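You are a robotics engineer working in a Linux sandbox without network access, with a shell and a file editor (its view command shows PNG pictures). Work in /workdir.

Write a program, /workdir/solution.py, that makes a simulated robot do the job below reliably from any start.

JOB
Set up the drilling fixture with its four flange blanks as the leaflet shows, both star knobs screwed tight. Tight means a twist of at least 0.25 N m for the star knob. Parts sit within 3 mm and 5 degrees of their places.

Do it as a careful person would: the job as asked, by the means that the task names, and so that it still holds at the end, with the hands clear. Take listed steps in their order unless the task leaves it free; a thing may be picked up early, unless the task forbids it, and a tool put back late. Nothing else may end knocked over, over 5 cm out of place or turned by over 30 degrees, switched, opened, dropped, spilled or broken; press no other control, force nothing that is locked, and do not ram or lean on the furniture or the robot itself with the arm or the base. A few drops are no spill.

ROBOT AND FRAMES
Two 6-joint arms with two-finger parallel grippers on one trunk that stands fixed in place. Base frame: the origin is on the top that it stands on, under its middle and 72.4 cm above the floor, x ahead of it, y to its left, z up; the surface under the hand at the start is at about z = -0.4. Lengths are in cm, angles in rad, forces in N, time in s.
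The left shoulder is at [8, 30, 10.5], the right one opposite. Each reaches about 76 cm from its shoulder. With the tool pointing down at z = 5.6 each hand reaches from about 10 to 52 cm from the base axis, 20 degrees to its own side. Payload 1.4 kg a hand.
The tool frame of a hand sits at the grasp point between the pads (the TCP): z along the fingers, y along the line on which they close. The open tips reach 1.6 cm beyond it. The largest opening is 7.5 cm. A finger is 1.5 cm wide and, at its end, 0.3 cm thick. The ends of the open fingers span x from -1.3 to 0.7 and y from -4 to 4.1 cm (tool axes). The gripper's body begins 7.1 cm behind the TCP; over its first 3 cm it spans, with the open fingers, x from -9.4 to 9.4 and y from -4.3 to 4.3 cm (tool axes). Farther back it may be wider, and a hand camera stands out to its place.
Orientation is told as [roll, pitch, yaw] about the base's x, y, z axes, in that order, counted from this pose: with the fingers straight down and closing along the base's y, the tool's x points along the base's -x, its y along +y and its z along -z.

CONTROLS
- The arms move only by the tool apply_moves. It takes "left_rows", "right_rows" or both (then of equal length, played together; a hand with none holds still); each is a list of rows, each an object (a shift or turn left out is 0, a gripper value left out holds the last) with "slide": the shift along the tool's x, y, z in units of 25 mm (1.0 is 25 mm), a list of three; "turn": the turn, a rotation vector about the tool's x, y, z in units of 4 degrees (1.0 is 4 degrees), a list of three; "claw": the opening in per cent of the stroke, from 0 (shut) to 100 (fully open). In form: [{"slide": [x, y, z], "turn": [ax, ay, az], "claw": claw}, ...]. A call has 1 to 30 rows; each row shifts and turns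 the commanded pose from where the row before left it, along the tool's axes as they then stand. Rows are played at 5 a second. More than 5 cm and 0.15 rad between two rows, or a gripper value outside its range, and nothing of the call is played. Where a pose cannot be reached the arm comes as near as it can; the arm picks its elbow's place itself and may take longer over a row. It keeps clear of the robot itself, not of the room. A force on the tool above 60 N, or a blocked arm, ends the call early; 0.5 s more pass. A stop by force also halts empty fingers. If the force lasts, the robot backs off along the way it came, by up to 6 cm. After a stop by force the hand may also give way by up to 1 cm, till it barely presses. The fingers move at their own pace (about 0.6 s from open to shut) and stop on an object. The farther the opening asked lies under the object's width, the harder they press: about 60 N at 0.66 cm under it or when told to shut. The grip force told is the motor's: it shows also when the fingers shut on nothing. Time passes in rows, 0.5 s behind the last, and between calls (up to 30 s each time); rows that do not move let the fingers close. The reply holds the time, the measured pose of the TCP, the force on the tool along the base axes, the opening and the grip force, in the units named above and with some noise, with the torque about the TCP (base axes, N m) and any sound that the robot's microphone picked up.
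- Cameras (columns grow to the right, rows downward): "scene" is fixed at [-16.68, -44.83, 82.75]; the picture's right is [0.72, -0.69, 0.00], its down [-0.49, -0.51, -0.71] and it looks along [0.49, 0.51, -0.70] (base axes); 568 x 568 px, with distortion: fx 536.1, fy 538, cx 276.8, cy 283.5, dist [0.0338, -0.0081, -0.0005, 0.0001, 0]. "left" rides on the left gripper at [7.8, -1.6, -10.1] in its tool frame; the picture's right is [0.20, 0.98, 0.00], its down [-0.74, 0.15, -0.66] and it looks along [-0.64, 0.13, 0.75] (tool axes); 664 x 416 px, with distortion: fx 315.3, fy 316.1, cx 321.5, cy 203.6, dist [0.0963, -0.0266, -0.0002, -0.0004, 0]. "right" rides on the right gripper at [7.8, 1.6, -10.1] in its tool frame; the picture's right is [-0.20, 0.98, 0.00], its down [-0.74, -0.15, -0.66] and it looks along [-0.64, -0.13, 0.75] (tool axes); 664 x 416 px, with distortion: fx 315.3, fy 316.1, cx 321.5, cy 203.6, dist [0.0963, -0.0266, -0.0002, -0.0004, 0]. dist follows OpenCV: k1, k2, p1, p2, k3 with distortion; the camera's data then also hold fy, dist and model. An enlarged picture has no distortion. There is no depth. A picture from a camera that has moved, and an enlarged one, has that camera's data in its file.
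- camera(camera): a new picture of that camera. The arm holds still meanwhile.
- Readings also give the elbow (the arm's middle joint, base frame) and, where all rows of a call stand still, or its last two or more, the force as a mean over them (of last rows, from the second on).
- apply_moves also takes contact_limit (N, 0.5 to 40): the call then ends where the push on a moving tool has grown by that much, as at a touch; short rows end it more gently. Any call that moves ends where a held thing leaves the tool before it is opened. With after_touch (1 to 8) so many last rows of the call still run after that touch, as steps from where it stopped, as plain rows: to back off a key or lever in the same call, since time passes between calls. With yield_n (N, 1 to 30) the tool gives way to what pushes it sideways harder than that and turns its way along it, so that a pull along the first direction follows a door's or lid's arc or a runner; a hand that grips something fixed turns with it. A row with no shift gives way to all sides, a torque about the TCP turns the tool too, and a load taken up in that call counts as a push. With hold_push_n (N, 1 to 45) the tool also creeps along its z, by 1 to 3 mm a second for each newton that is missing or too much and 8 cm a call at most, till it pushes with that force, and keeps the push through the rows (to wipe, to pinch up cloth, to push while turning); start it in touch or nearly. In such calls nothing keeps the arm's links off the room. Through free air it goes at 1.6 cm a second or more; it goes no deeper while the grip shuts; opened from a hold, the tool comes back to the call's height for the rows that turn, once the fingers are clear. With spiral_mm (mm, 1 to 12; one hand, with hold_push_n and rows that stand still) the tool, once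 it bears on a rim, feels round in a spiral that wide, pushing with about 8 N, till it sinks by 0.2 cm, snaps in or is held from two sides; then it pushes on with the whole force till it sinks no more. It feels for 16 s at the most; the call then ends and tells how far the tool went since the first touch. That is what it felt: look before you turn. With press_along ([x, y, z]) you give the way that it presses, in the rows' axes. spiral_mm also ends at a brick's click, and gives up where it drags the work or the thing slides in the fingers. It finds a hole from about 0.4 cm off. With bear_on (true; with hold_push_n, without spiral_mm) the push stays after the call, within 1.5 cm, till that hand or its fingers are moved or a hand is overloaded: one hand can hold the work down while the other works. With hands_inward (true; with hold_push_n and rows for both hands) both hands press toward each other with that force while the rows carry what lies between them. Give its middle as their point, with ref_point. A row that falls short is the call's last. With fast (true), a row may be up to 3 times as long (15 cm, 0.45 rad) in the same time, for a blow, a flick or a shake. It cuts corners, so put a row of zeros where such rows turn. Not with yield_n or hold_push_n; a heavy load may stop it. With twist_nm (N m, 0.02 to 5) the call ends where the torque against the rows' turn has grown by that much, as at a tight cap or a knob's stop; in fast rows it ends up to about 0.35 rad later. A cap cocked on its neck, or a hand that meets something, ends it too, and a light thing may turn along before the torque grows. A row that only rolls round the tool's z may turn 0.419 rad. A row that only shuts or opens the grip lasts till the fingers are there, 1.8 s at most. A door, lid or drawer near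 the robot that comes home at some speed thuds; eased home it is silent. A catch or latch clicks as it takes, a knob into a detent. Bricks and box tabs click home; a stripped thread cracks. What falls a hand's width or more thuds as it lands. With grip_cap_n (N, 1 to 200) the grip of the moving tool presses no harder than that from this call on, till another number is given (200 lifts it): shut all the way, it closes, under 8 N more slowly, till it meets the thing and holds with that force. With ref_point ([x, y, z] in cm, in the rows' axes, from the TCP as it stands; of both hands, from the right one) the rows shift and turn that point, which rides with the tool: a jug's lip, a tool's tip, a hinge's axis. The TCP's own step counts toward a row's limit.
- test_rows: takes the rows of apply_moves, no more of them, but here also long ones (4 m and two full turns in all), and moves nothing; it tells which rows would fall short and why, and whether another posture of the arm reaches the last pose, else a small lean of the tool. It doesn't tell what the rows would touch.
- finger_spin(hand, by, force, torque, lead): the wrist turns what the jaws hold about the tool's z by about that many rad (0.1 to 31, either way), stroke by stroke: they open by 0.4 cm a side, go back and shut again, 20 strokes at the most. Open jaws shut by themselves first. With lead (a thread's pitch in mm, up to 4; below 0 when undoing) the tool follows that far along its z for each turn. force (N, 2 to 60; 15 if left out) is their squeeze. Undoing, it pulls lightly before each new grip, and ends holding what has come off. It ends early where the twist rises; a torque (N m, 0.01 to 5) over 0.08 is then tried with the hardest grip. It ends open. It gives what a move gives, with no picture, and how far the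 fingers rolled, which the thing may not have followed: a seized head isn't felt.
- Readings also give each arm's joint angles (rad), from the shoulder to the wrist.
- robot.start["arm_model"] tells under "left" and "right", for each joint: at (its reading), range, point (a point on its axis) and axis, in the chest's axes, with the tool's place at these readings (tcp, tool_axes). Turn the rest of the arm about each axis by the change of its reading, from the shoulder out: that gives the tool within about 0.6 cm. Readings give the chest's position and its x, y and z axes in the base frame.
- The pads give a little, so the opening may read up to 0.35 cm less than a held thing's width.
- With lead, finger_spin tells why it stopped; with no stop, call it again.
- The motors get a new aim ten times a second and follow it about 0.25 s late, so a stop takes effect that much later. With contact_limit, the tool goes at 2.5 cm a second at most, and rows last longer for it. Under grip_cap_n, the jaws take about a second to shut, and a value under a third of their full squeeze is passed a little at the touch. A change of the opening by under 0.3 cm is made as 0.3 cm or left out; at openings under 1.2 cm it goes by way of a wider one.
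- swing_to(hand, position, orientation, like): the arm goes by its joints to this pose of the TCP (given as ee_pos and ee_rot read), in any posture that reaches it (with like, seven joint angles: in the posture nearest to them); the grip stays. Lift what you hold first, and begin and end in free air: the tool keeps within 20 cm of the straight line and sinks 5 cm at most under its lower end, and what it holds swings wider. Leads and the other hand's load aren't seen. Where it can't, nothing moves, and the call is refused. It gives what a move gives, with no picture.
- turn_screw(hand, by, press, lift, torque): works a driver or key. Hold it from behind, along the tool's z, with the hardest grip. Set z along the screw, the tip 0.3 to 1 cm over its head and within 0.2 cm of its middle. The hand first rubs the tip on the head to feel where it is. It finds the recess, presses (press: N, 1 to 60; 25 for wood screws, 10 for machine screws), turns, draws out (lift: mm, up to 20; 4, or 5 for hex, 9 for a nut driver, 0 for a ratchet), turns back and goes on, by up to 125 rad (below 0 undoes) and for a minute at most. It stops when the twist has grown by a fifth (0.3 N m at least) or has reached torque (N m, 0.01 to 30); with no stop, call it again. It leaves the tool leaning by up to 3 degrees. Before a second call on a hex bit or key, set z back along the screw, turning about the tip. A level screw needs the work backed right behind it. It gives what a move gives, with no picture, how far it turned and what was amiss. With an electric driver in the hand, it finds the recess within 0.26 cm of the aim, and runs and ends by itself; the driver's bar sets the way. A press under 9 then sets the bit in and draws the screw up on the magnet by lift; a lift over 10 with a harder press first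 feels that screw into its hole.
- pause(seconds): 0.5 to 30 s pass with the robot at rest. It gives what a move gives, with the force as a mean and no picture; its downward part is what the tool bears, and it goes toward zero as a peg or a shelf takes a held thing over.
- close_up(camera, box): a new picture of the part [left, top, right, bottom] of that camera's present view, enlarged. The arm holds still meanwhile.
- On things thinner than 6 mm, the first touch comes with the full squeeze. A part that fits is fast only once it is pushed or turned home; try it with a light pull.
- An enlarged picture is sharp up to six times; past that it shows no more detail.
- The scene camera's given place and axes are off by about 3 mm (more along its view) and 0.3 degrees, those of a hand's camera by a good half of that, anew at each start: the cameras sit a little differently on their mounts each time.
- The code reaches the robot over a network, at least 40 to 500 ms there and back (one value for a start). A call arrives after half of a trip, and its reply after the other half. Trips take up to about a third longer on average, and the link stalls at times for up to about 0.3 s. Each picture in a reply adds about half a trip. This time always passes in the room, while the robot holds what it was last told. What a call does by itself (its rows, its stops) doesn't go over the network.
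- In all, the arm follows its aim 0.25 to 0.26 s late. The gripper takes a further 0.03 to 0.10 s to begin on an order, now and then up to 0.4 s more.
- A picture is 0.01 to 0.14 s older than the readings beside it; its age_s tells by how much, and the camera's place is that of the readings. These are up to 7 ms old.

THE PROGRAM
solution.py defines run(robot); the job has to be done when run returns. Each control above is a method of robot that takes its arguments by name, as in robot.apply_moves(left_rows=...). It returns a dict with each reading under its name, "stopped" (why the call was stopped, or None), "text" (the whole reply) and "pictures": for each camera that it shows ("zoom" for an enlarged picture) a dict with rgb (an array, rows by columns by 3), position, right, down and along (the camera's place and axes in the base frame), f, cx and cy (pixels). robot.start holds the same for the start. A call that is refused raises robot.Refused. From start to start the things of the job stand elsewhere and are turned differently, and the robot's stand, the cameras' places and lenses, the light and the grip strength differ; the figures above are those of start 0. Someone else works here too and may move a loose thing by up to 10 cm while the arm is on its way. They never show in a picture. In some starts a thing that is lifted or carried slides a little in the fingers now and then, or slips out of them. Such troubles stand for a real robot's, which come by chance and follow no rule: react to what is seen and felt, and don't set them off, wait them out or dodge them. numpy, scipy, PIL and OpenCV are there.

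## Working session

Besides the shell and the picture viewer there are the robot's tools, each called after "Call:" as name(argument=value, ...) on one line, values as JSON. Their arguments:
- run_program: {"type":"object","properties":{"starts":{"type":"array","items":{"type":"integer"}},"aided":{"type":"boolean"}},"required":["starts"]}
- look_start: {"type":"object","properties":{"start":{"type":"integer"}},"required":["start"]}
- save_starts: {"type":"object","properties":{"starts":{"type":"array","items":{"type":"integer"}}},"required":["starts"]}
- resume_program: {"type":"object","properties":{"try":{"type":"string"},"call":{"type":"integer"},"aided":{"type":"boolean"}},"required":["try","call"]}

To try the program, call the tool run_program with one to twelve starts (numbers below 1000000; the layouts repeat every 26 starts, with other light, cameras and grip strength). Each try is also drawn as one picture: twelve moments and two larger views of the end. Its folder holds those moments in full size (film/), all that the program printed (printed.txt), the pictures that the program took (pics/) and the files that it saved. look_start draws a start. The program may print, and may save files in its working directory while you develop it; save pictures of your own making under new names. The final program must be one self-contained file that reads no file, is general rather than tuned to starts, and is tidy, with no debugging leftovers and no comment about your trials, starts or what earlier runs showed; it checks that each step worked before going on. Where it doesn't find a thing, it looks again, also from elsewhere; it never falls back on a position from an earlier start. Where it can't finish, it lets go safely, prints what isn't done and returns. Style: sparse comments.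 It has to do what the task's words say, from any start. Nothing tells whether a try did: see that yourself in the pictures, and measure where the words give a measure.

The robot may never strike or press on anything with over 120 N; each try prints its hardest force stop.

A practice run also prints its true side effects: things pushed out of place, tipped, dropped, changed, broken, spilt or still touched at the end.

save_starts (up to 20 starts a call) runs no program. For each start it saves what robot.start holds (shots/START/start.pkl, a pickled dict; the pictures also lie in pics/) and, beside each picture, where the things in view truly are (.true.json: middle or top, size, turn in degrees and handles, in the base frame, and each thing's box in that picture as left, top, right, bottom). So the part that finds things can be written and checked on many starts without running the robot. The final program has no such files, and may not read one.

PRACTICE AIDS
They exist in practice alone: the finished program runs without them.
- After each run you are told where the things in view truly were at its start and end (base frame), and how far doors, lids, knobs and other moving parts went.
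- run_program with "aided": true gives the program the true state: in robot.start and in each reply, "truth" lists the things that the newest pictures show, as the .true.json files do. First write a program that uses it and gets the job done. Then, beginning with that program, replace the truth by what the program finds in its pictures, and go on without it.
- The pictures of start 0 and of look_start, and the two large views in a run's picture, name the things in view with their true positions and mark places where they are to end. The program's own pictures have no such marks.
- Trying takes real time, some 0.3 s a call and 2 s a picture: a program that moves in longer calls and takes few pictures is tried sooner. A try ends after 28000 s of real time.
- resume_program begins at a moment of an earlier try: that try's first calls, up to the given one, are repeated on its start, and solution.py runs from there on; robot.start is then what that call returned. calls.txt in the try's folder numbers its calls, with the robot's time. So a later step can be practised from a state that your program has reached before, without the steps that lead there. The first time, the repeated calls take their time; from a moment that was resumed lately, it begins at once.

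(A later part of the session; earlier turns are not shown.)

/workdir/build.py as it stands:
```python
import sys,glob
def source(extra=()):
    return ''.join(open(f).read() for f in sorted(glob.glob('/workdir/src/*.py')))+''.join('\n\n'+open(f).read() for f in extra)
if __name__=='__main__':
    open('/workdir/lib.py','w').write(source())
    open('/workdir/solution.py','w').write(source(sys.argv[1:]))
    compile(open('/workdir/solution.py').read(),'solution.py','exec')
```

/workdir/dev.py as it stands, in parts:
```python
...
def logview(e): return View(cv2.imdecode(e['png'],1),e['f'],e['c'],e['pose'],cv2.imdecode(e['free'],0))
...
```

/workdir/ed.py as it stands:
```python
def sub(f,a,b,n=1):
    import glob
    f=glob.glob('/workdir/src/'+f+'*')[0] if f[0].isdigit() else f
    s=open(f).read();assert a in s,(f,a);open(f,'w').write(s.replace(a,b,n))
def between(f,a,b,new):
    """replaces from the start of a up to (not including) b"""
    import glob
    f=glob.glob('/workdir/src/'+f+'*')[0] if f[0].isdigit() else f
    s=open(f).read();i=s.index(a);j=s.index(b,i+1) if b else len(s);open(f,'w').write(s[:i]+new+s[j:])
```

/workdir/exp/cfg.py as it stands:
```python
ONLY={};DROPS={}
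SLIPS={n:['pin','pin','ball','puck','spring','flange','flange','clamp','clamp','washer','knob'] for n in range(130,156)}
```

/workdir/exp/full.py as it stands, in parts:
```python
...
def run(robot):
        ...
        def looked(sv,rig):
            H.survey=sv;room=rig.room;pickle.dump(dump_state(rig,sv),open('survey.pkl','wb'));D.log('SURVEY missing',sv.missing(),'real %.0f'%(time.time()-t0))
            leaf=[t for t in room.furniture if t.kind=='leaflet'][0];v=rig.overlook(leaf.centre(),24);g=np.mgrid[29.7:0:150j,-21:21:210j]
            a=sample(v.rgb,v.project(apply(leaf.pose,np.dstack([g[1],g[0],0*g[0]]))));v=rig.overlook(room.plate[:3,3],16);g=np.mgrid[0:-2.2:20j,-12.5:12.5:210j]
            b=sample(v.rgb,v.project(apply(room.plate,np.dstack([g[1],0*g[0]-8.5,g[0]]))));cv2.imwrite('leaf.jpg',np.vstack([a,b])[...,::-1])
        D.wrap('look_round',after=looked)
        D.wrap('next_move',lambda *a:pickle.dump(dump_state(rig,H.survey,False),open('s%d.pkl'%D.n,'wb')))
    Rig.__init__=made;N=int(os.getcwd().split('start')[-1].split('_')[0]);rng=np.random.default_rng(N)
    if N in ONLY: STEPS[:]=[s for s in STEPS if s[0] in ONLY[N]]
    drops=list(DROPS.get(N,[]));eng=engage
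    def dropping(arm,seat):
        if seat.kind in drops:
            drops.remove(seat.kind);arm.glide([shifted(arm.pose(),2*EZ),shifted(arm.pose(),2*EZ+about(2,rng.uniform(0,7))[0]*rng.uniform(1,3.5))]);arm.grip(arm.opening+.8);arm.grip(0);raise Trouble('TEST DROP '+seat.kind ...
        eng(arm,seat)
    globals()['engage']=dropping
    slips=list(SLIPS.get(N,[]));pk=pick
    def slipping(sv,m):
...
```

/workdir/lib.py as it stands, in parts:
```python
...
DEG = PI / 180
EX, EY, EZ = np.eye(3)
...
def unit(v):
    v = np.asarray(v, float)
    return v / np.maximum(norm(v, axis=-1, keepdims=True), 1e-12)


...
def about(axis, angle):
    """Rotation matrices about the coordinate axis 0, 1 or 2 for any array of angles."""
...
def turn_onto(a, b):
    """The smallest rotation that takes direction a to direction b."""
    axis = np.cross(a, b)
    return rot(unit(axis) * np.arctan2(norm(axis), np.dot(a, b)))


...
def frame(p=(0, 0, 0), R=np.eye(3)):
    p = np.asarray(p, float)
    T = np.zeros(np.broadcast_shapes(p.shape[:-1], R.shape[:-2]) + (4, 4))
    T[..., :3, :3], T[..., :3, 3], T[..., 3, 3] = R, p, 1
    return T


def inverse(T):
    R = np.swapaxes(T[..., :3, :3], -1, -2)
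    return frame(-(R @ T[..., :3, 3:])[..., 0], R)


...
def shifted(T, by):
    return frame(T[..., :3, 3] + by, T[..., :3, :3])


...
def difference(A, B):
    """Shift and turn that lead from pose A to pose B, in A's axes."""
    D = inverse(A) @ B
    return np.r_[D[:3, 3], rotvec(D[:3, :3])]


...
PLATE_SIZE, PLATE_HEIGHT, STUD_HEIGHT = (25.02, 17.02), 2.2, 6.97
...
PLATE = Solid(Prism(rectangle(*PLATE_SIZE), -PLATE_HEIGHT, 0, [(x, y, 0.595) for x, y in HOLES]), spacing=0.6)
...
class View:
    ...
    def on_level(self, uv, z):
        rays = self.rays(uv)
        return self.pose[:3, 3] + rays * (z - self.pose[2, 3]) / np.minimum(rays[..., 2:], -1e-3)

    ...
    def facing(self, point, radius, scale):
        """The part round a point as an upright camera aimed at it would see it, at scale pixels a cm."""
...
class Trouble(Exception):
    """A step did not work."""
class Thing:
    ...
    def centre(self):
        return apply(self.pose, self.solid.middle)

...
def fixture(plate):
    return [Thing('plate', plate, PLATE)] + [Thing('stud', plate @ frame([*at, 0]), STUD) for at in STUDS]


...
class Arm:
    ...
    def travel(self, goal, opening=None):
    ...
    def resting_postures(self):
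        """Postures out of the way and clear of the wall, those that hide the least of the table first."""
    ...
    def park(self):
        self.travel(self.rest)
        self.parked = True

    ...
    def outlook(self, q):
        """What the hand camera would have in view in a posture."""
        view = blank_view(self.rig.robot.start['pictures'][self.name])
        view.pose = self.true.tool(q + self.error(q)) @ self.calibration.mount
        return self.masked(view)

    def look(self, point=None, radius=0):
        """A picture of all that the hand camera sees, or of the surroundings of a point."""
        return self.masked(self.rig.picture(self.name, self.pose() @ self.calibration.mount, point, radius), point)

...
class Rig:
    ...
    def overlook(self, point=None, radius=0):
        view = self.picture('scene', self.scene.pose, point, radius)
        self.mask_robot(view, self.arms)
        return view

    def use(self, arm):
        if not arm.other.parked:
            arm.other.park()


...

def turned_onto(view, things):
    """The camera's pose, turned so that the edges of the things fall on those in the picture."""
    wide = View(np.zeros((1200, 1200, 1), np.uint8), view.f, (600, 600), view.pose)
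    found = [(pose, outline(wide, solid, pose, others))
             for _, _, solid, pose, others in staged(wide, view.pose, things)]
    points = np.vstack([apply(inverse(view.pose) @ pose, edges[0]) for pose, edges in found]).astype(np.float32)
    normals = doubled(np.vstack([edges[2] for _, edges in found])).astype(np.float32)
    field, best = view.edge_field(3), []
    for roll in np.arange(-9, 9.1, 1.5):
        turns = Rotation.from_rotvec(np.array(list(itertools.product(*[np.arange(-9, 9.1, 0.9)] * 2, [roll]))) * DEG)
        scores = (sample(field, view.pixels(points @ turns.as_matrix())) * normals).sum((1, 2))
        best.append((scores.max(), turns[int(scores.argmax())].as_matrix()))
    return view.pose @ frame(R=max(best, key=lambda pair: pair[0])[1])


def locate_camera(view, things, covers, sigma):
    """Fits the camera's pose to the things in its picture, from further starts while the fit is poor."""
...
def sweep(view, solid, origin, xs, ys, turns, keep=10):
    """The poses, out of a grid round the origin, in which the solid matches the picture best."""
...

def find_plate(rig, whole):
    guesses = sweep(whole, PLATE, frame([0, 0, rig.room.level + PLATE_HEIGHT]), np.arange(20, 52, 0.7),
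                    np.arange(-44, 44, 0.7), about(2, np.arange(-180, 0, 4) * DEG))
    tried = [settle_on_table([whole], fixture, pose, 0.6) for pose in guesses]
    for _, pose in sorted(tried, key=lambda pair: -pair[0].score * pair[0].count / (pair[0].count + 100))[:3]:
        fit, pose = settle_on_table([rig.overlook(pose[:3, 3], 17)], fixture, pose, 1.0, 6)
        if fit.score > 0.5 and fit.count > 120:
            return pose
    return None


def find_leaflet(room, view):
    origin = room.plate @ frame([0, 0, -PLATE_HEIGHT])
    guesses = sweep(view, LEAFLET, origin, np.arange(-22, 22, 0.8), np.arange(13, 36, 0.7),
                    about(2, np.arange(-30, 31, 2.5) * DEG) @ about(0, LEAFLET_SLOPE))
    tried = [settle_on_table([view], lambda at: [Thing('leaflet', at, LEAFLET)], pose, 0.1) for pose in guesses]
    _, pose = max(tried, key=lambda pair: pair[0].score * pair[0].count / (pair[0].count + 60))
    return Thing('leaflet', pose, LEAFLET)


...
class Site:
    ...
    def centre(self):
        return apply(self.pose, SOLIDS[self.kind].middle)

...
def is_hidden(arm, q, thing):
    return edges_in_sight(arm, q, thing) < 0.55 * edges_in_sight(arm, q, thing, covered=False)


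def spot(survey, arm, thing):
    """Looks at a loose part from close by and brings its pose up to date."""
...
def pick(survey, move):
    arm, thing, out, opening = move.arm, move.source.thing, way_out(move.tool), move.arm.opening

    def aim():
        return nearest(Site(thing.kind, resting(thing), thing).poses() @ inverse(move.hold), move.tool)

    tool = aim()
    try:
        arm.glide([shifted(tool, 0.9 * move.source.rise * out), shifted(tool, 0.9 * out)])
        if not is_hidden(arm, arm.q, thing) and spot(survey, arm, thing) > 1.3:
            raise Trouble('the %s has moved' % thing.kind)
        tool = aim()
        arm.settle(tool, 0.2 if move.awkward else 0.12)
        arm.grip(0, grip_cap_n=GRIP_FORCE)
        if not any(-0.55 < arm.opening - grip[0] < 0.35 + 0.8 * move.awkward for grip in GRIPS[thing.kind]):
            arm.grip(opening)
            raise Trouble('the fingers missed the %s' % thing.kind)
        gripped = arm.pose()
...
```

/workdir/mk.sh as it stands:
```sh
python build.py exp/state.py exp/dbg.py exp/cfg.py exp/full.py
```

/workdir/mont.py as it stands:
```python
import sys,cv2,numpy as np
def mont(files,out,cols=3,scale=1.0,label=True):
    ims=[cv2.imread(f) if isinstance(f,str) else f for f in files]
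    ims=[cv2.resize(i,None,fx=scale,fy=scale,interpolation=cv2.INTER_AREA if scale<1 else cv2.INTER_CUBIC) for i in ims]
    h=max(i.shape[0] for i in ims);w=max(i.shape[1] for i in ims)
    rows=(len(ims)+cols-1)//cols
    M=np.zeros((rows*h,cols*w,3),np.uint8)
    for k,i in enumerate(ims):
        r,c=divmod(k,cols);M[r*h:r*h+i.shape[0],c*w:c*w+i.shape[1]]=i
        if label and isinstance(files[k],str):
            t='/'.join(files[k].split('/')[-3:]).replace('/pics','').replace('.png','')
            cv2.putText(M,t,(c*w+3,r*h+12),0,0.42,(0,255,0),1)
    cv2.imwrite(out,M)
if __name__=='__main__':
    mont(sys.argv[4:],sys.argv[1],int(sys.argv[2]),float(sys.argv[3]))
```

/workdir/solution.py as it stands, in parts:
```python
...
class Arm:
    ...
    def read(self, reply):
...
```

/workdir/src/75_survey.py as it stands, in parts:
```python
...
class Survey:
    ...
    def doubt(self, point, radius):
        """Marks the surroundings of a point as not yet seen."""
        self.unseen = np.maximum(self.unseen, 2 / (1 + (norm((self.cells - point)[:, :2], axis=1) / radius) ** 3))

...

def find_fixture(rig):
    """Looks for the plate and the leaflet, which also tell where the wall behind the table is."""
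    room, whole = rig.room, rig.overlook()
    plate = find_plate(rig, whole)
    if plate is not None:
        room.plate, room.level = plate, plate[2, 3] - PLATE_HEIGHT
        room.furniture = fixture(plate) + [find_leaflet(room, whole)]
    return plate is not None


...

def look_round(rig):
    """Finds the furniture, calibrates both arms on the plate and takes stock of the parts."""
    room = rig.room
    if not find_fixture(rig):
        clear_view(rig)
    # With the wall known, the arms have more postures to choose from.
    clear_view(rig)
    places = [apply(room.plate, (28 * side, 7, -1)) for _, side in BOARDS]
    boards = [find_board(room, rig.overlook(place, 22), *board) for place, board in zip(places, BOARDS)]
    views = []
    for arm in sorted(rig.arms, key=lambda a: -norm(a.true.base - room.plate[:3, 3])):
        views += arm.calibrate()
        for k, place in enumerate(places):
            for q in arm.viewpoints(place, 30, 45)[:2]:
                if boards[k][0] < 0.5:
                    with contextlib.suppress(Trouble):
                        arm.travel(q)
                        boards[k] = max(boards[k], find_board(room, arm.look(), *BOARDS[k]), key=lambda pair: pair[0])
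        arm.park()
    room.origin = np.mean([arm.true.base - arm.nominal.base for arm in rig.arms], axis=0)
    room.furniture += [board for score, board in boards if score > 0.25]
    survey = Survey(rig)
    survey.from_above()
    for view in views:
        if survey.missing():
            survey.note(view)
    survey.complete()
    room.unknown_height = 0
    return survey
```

View /tmp/a.png

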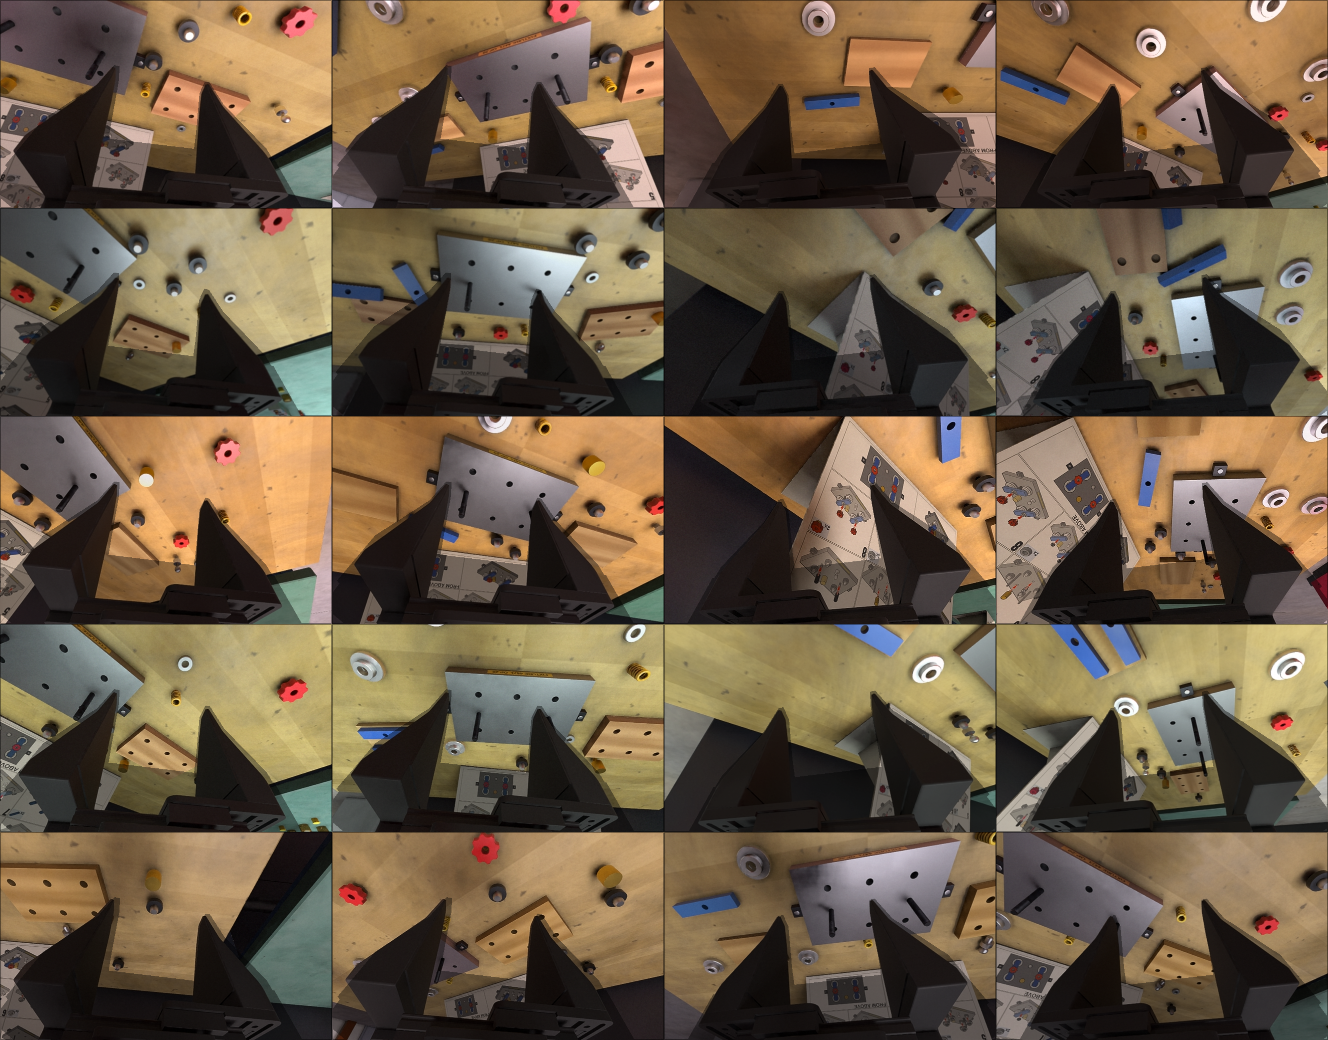

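```bash
cd /workdir && cat > t_a.py <<'E'
from dev import *
import time
np.set_printoptions(precision=2,suppress=True)
def glimpse_plate(view, level, sigma):
    middle, grid = view.on_level(view.centre, level + PLATE_HEIGHT), np.arange(-18, 18, 0.7)
    coarse = view.facing(middle, 30, 3.5)
    guesses = [pose for z in (-3, -1, 1, 3) for pose in sweep(
        coarse, PLATE, frame(middle + z * EZ), grid, grid, about(2, np.arange(-180, 0, 4) * DEG), 1)]
    fit, pose = max(((locate_camera(view, fixture(pose), [], sigma), pose) for pose in guesses),
                    key=lambda pair: pair[0].merit)
    return fit,pose
for n in (0,13,24,175,20):
    plate,out=pickle.load(open(f'runs/042_start{n}/byhand.pkl','rb'))
    for e in out:
        t=time.time();v=logview(e);fit,pose=glimpse_plate(v,-.4,5*np.sqrt(np.diag(e['doubt'])))
        seen=v.pose@inverse(fit.camera)@pose;eye=v.pose[:3,3]
        lev=frame(eye,turn_onto(seen[:3,2],EZ))@shifted(seen,-eye)
        d=difference(plate,lev);print(n,e['arm'],'%.2f %d'%(fit.merit,fit.count),d[:3],d[3:]/DEG,round(time.time()-t))
E
timeout 570 python t_a.py
```

```text
0 left 0.42 293 [-32.71  17.25  -6.48] [-0.    0.   -1.34] 5
0 left 0.86 379 [0.16 1.01 0.75] [-0.    0.   -2.06] 3
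0 right 0.22 338 [27.7  12.14 -5.34] [ 0.   -0.    2.45] 5
0 right 0.76 209 [-0.68 -1.15 -0.24] [ 0.   -0.    3.94] 3
13 left 0.54 145 [-30.8    6.11  -1.18] [  0.    -0.   103.72] 5
13 left 0.84 288 [-0.69  0.65 -0.29] [ 0.   -0.   -0.85] 4
13 right 0.39 113 [18.52 59.1  -2.23] [-0.   -0.   -7.22] 5
13 right 0.72 118 [ 0.31  0.37 -1.29] [-0.  -0.  -2.5] 3
24 left 0.72 83 [-33.1    7.29  -2.15] [ 0.   -0.    1.03] 4
24 left 0.91 309 [-0.1   1.39  0.17] [-0.   -0.    1.24] 3
24 right 0.36 342 [ 8.87 29.18  0.26] [0.   0.   9.82] 5
24 right 0.78 278 [-0.47  1.93  0.4 ] [0.   0.   2.55] 3
175 left 0.52 227 [-33.9   11.4   -3.49] [-0.   -0.   -0.55] 5
175 left 0.91 304 [0.   0.21 0.4 ] [-0.   -0.   -0.26] 3
175 right 0.51 150 [ 3.78 31.66 -2.41] [ 0.   0.  -2.5] 5
175 right 0.88 268 [-0.18  1.7   0.95] [ 0.   0.  -0.8] 3
20 left 0.43 247 [-62.7   26.91   1.76] [  0.     0.   -81.68] 5
20 left 0.58 108 [-6.53 -3.36  2.05] [ 0.   -0.   -5.36] 5
20 right 0.89 378 [ 0.59  0.02 -0.42] [-0.   -0.   -0.85] 3
20 right 0.89 298 [ 0.4  -0.19 -0.33] [-0.  -0.  -0.9] 4
```

```bash
cd /workdir && cat > t_e.py <<'E'
from ed import *
sub('65','''def find_leaflet(room, view):''','''def glimpse_plate(arm, yaw):
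    """Seeks the plate with a hand camera whose own pose is only roughly known; returns a merit and the plate's pose."""
    arm.rig.use(arm)
    arm.travel(np.array([-arm.side * yaw, 0, 1.6, 1.5, 0, 0]))
    view, grid, sigma = arm.look(), np.arange(-18, 18, 0.7), 5 * np.sqrt(np.diag(arm.calibration.doubt(arm.q)))
    middle, eye = view.on_level(view.centre, arm.room.level + PLATE_HEIGHT), view.pose[:3, 3]
    guesses = [sweep(view.facing(middle, 30, 3.5), PLATE, frame(middle + z * EZ), grid, grid, PLATE_TURNS)[0]
               for z in (-3, -1, 1, 3)]
    fit, pose = max(((locate_camera(view, fixture(pose), [], sigma), pose) for pose in guesses),
                    key=lambda pair: pair[0].merit)
    seen = shifted(view.pose @ inverse(fit.camera) @ pose, -eye)
    return fit.merit * fit.count / (fit.count + 60), frame(eye, turn_onto(seen[:3, 2], EZ)) @ seen


def find_leaflet(room, view):''')
sub('65',"np.arange(-44, 44, 0.7), about(2, np.arange(-180, 0, 4) * DEG))","np.arange(-44, 44, 0.7), PLATE_TURNS)")
sub('65','''def turned_onto(view, things):''','''PLATE_TURNS = about(2, np.arange(-180, 0, 4) * DEG)


def turned_onto(view, things):''')
sub('65','''def find_plate(rig, whole):
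''','''def find_plate(rig):
    whole = rig.overlook()
''')
between('75','def find_fixture(rig):','def look_round','''def note_fixture(rig, plate):
    """Takes in the plate's pose, if there is one, and looks for the leaflet; both tell where the wall is."""
    room = rig.room
    if plate is not None:
        room.plate, room.level = plate, plate[2, 3] - PLATE_HEIGHT
        room.furniture = fixture(plate) + [find_leaflet(room, rig.overlook())]
    return plate is not None


def clear_view(rig):
    """Turns the folded arms aside to one resting posture after another, until the scene camera shows the fixture."""
    for choice in (0, 1, 2, 3, -2, 0):
        for arm in rig.arms:
            arm.rest = arm.resting_postures()[choice]
            if abs(arm.rest[0] - arm.q[0]) > 0.2:
                for yaw in (arm.q[0], arm.rest[0]):
                    arm.travel(np.r_[yaw, arm.FOLDED[1:]])
            arm.park()
        if note_fixture(rig, find_plate(rig)):
            return True
    return False


def find_fixture(rig):
    if not (note_fixture(rig, find_plate(rig)) or clear_view(rig)):
        glimpses = [glimpse_plate(arm, yaw) for arm in rig.arms for yaw in (0.2, 0.8)]
        merit, plate = max(glimpses, key=lambda pair: pair[0])
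        if merit < 0.55:
            raise Trouble('the fixture plate is not in sight')
        note_fixture(rig, plate)
    # With the wall known, the arms have more postures to choose from.
    clear_view(rig)


''')
sub('75','''    if not find_fixture(rig):
        clear_view(rig)
    # With the wall known, the arms have more postures to choose from.
    clear_view(rig)
    places''','''    find_fixture(rig)
    places''')
sub('85','''        if not is_hidden(arm, arm.q, thing) and spot(survey, arm, thing) > 1.3:''','''        from_above = unit(arm.outlook(arm.q).pose[:3, 3] - thing.centre())[2] > 0.3
        if from_above and not is_hidden(arm, arm.q, thing) and spot(survey, arm, thing) > 1.3:''')
E
cat ed.py; python t_e.py && python build.py && python lint.py; grep -n "def note_fixture" -A42 src/75_survey.py | tail -22
```

```text
def sub(f,a,b,n=1):
    import glob
    f=glob.glob('/workdir/src/'+f+'*')[0] if f[0].isdigit() else f
    s=open(f).read();assert a in s,(f,a);open(f,'w').write(s.replace(a,b,n))
def between(f,a,b,new):
    """replaces from the start of a up to (not including) b"""
    import glob
    f=glob.glob('/workdir/src/'+f+'*')[0] if f[0].isdigit() else f
    s=open(f).read();i=s.index(a);j=s.index(b,i+1) if b else len(s);open(f,'w').write(s[:i]+new+s[j:])
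once ['run']
attr never read set()
edges unused {'eye'}
166-
167-
168-def find_fixture(rig):
169-    if not (note_fixture(rig, find_plate(rig)) or clear_view(rig)):
170-        glimpses = [glimpse_plate(arm, yaw) for arm in rig.arms for yaw in (0.2, 0.8)]
171-        merit, plate = max(glimpses, key=lambda pair: pair[0])
172-        if merit < 0.55:
173-            raise Trouble('the fixture plate is not in sight')
174-        note_fixture(rig, plate)
175-    # With the wall known, the arms have more postures to choose from.
176-    clear_view(rig)
177-
178-
179-def look_round(rig):
180-    """Finds the furniture, calibrates both arms on the plate and takes stock of the parts."""
181-    room = rig.room
182-    find_fixture(rig)
183-    places = [apply(room.plate, (28 * side, 7, -1)) for _, side in BOARDS]
184-    boards = [find_board(room, rig.overlook(place, 22), *board) for place, board in zip(places, BOARDS)]
185-    views = []
186-    for arm in sorted(rig.arms, key=lambda a: -norm(a.true.base - room.plate[:3, 3])):
187-        views += arm.calibrate()
```

```bash
cd /workdir && echo "NOSCENE={182,206}" >> exp/cfg.py && python - <<'E'
from ed import *
sub('exp/full.py',"    if N in ONLY:","    if N in NOSCENE: globals()['find_plate']=lambda rig:None\n    if N in ONLY:")
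E
./mk.sh; python -c "import ast;ast.parse(open('solution.py').read())"
```

```text
(no output)
```

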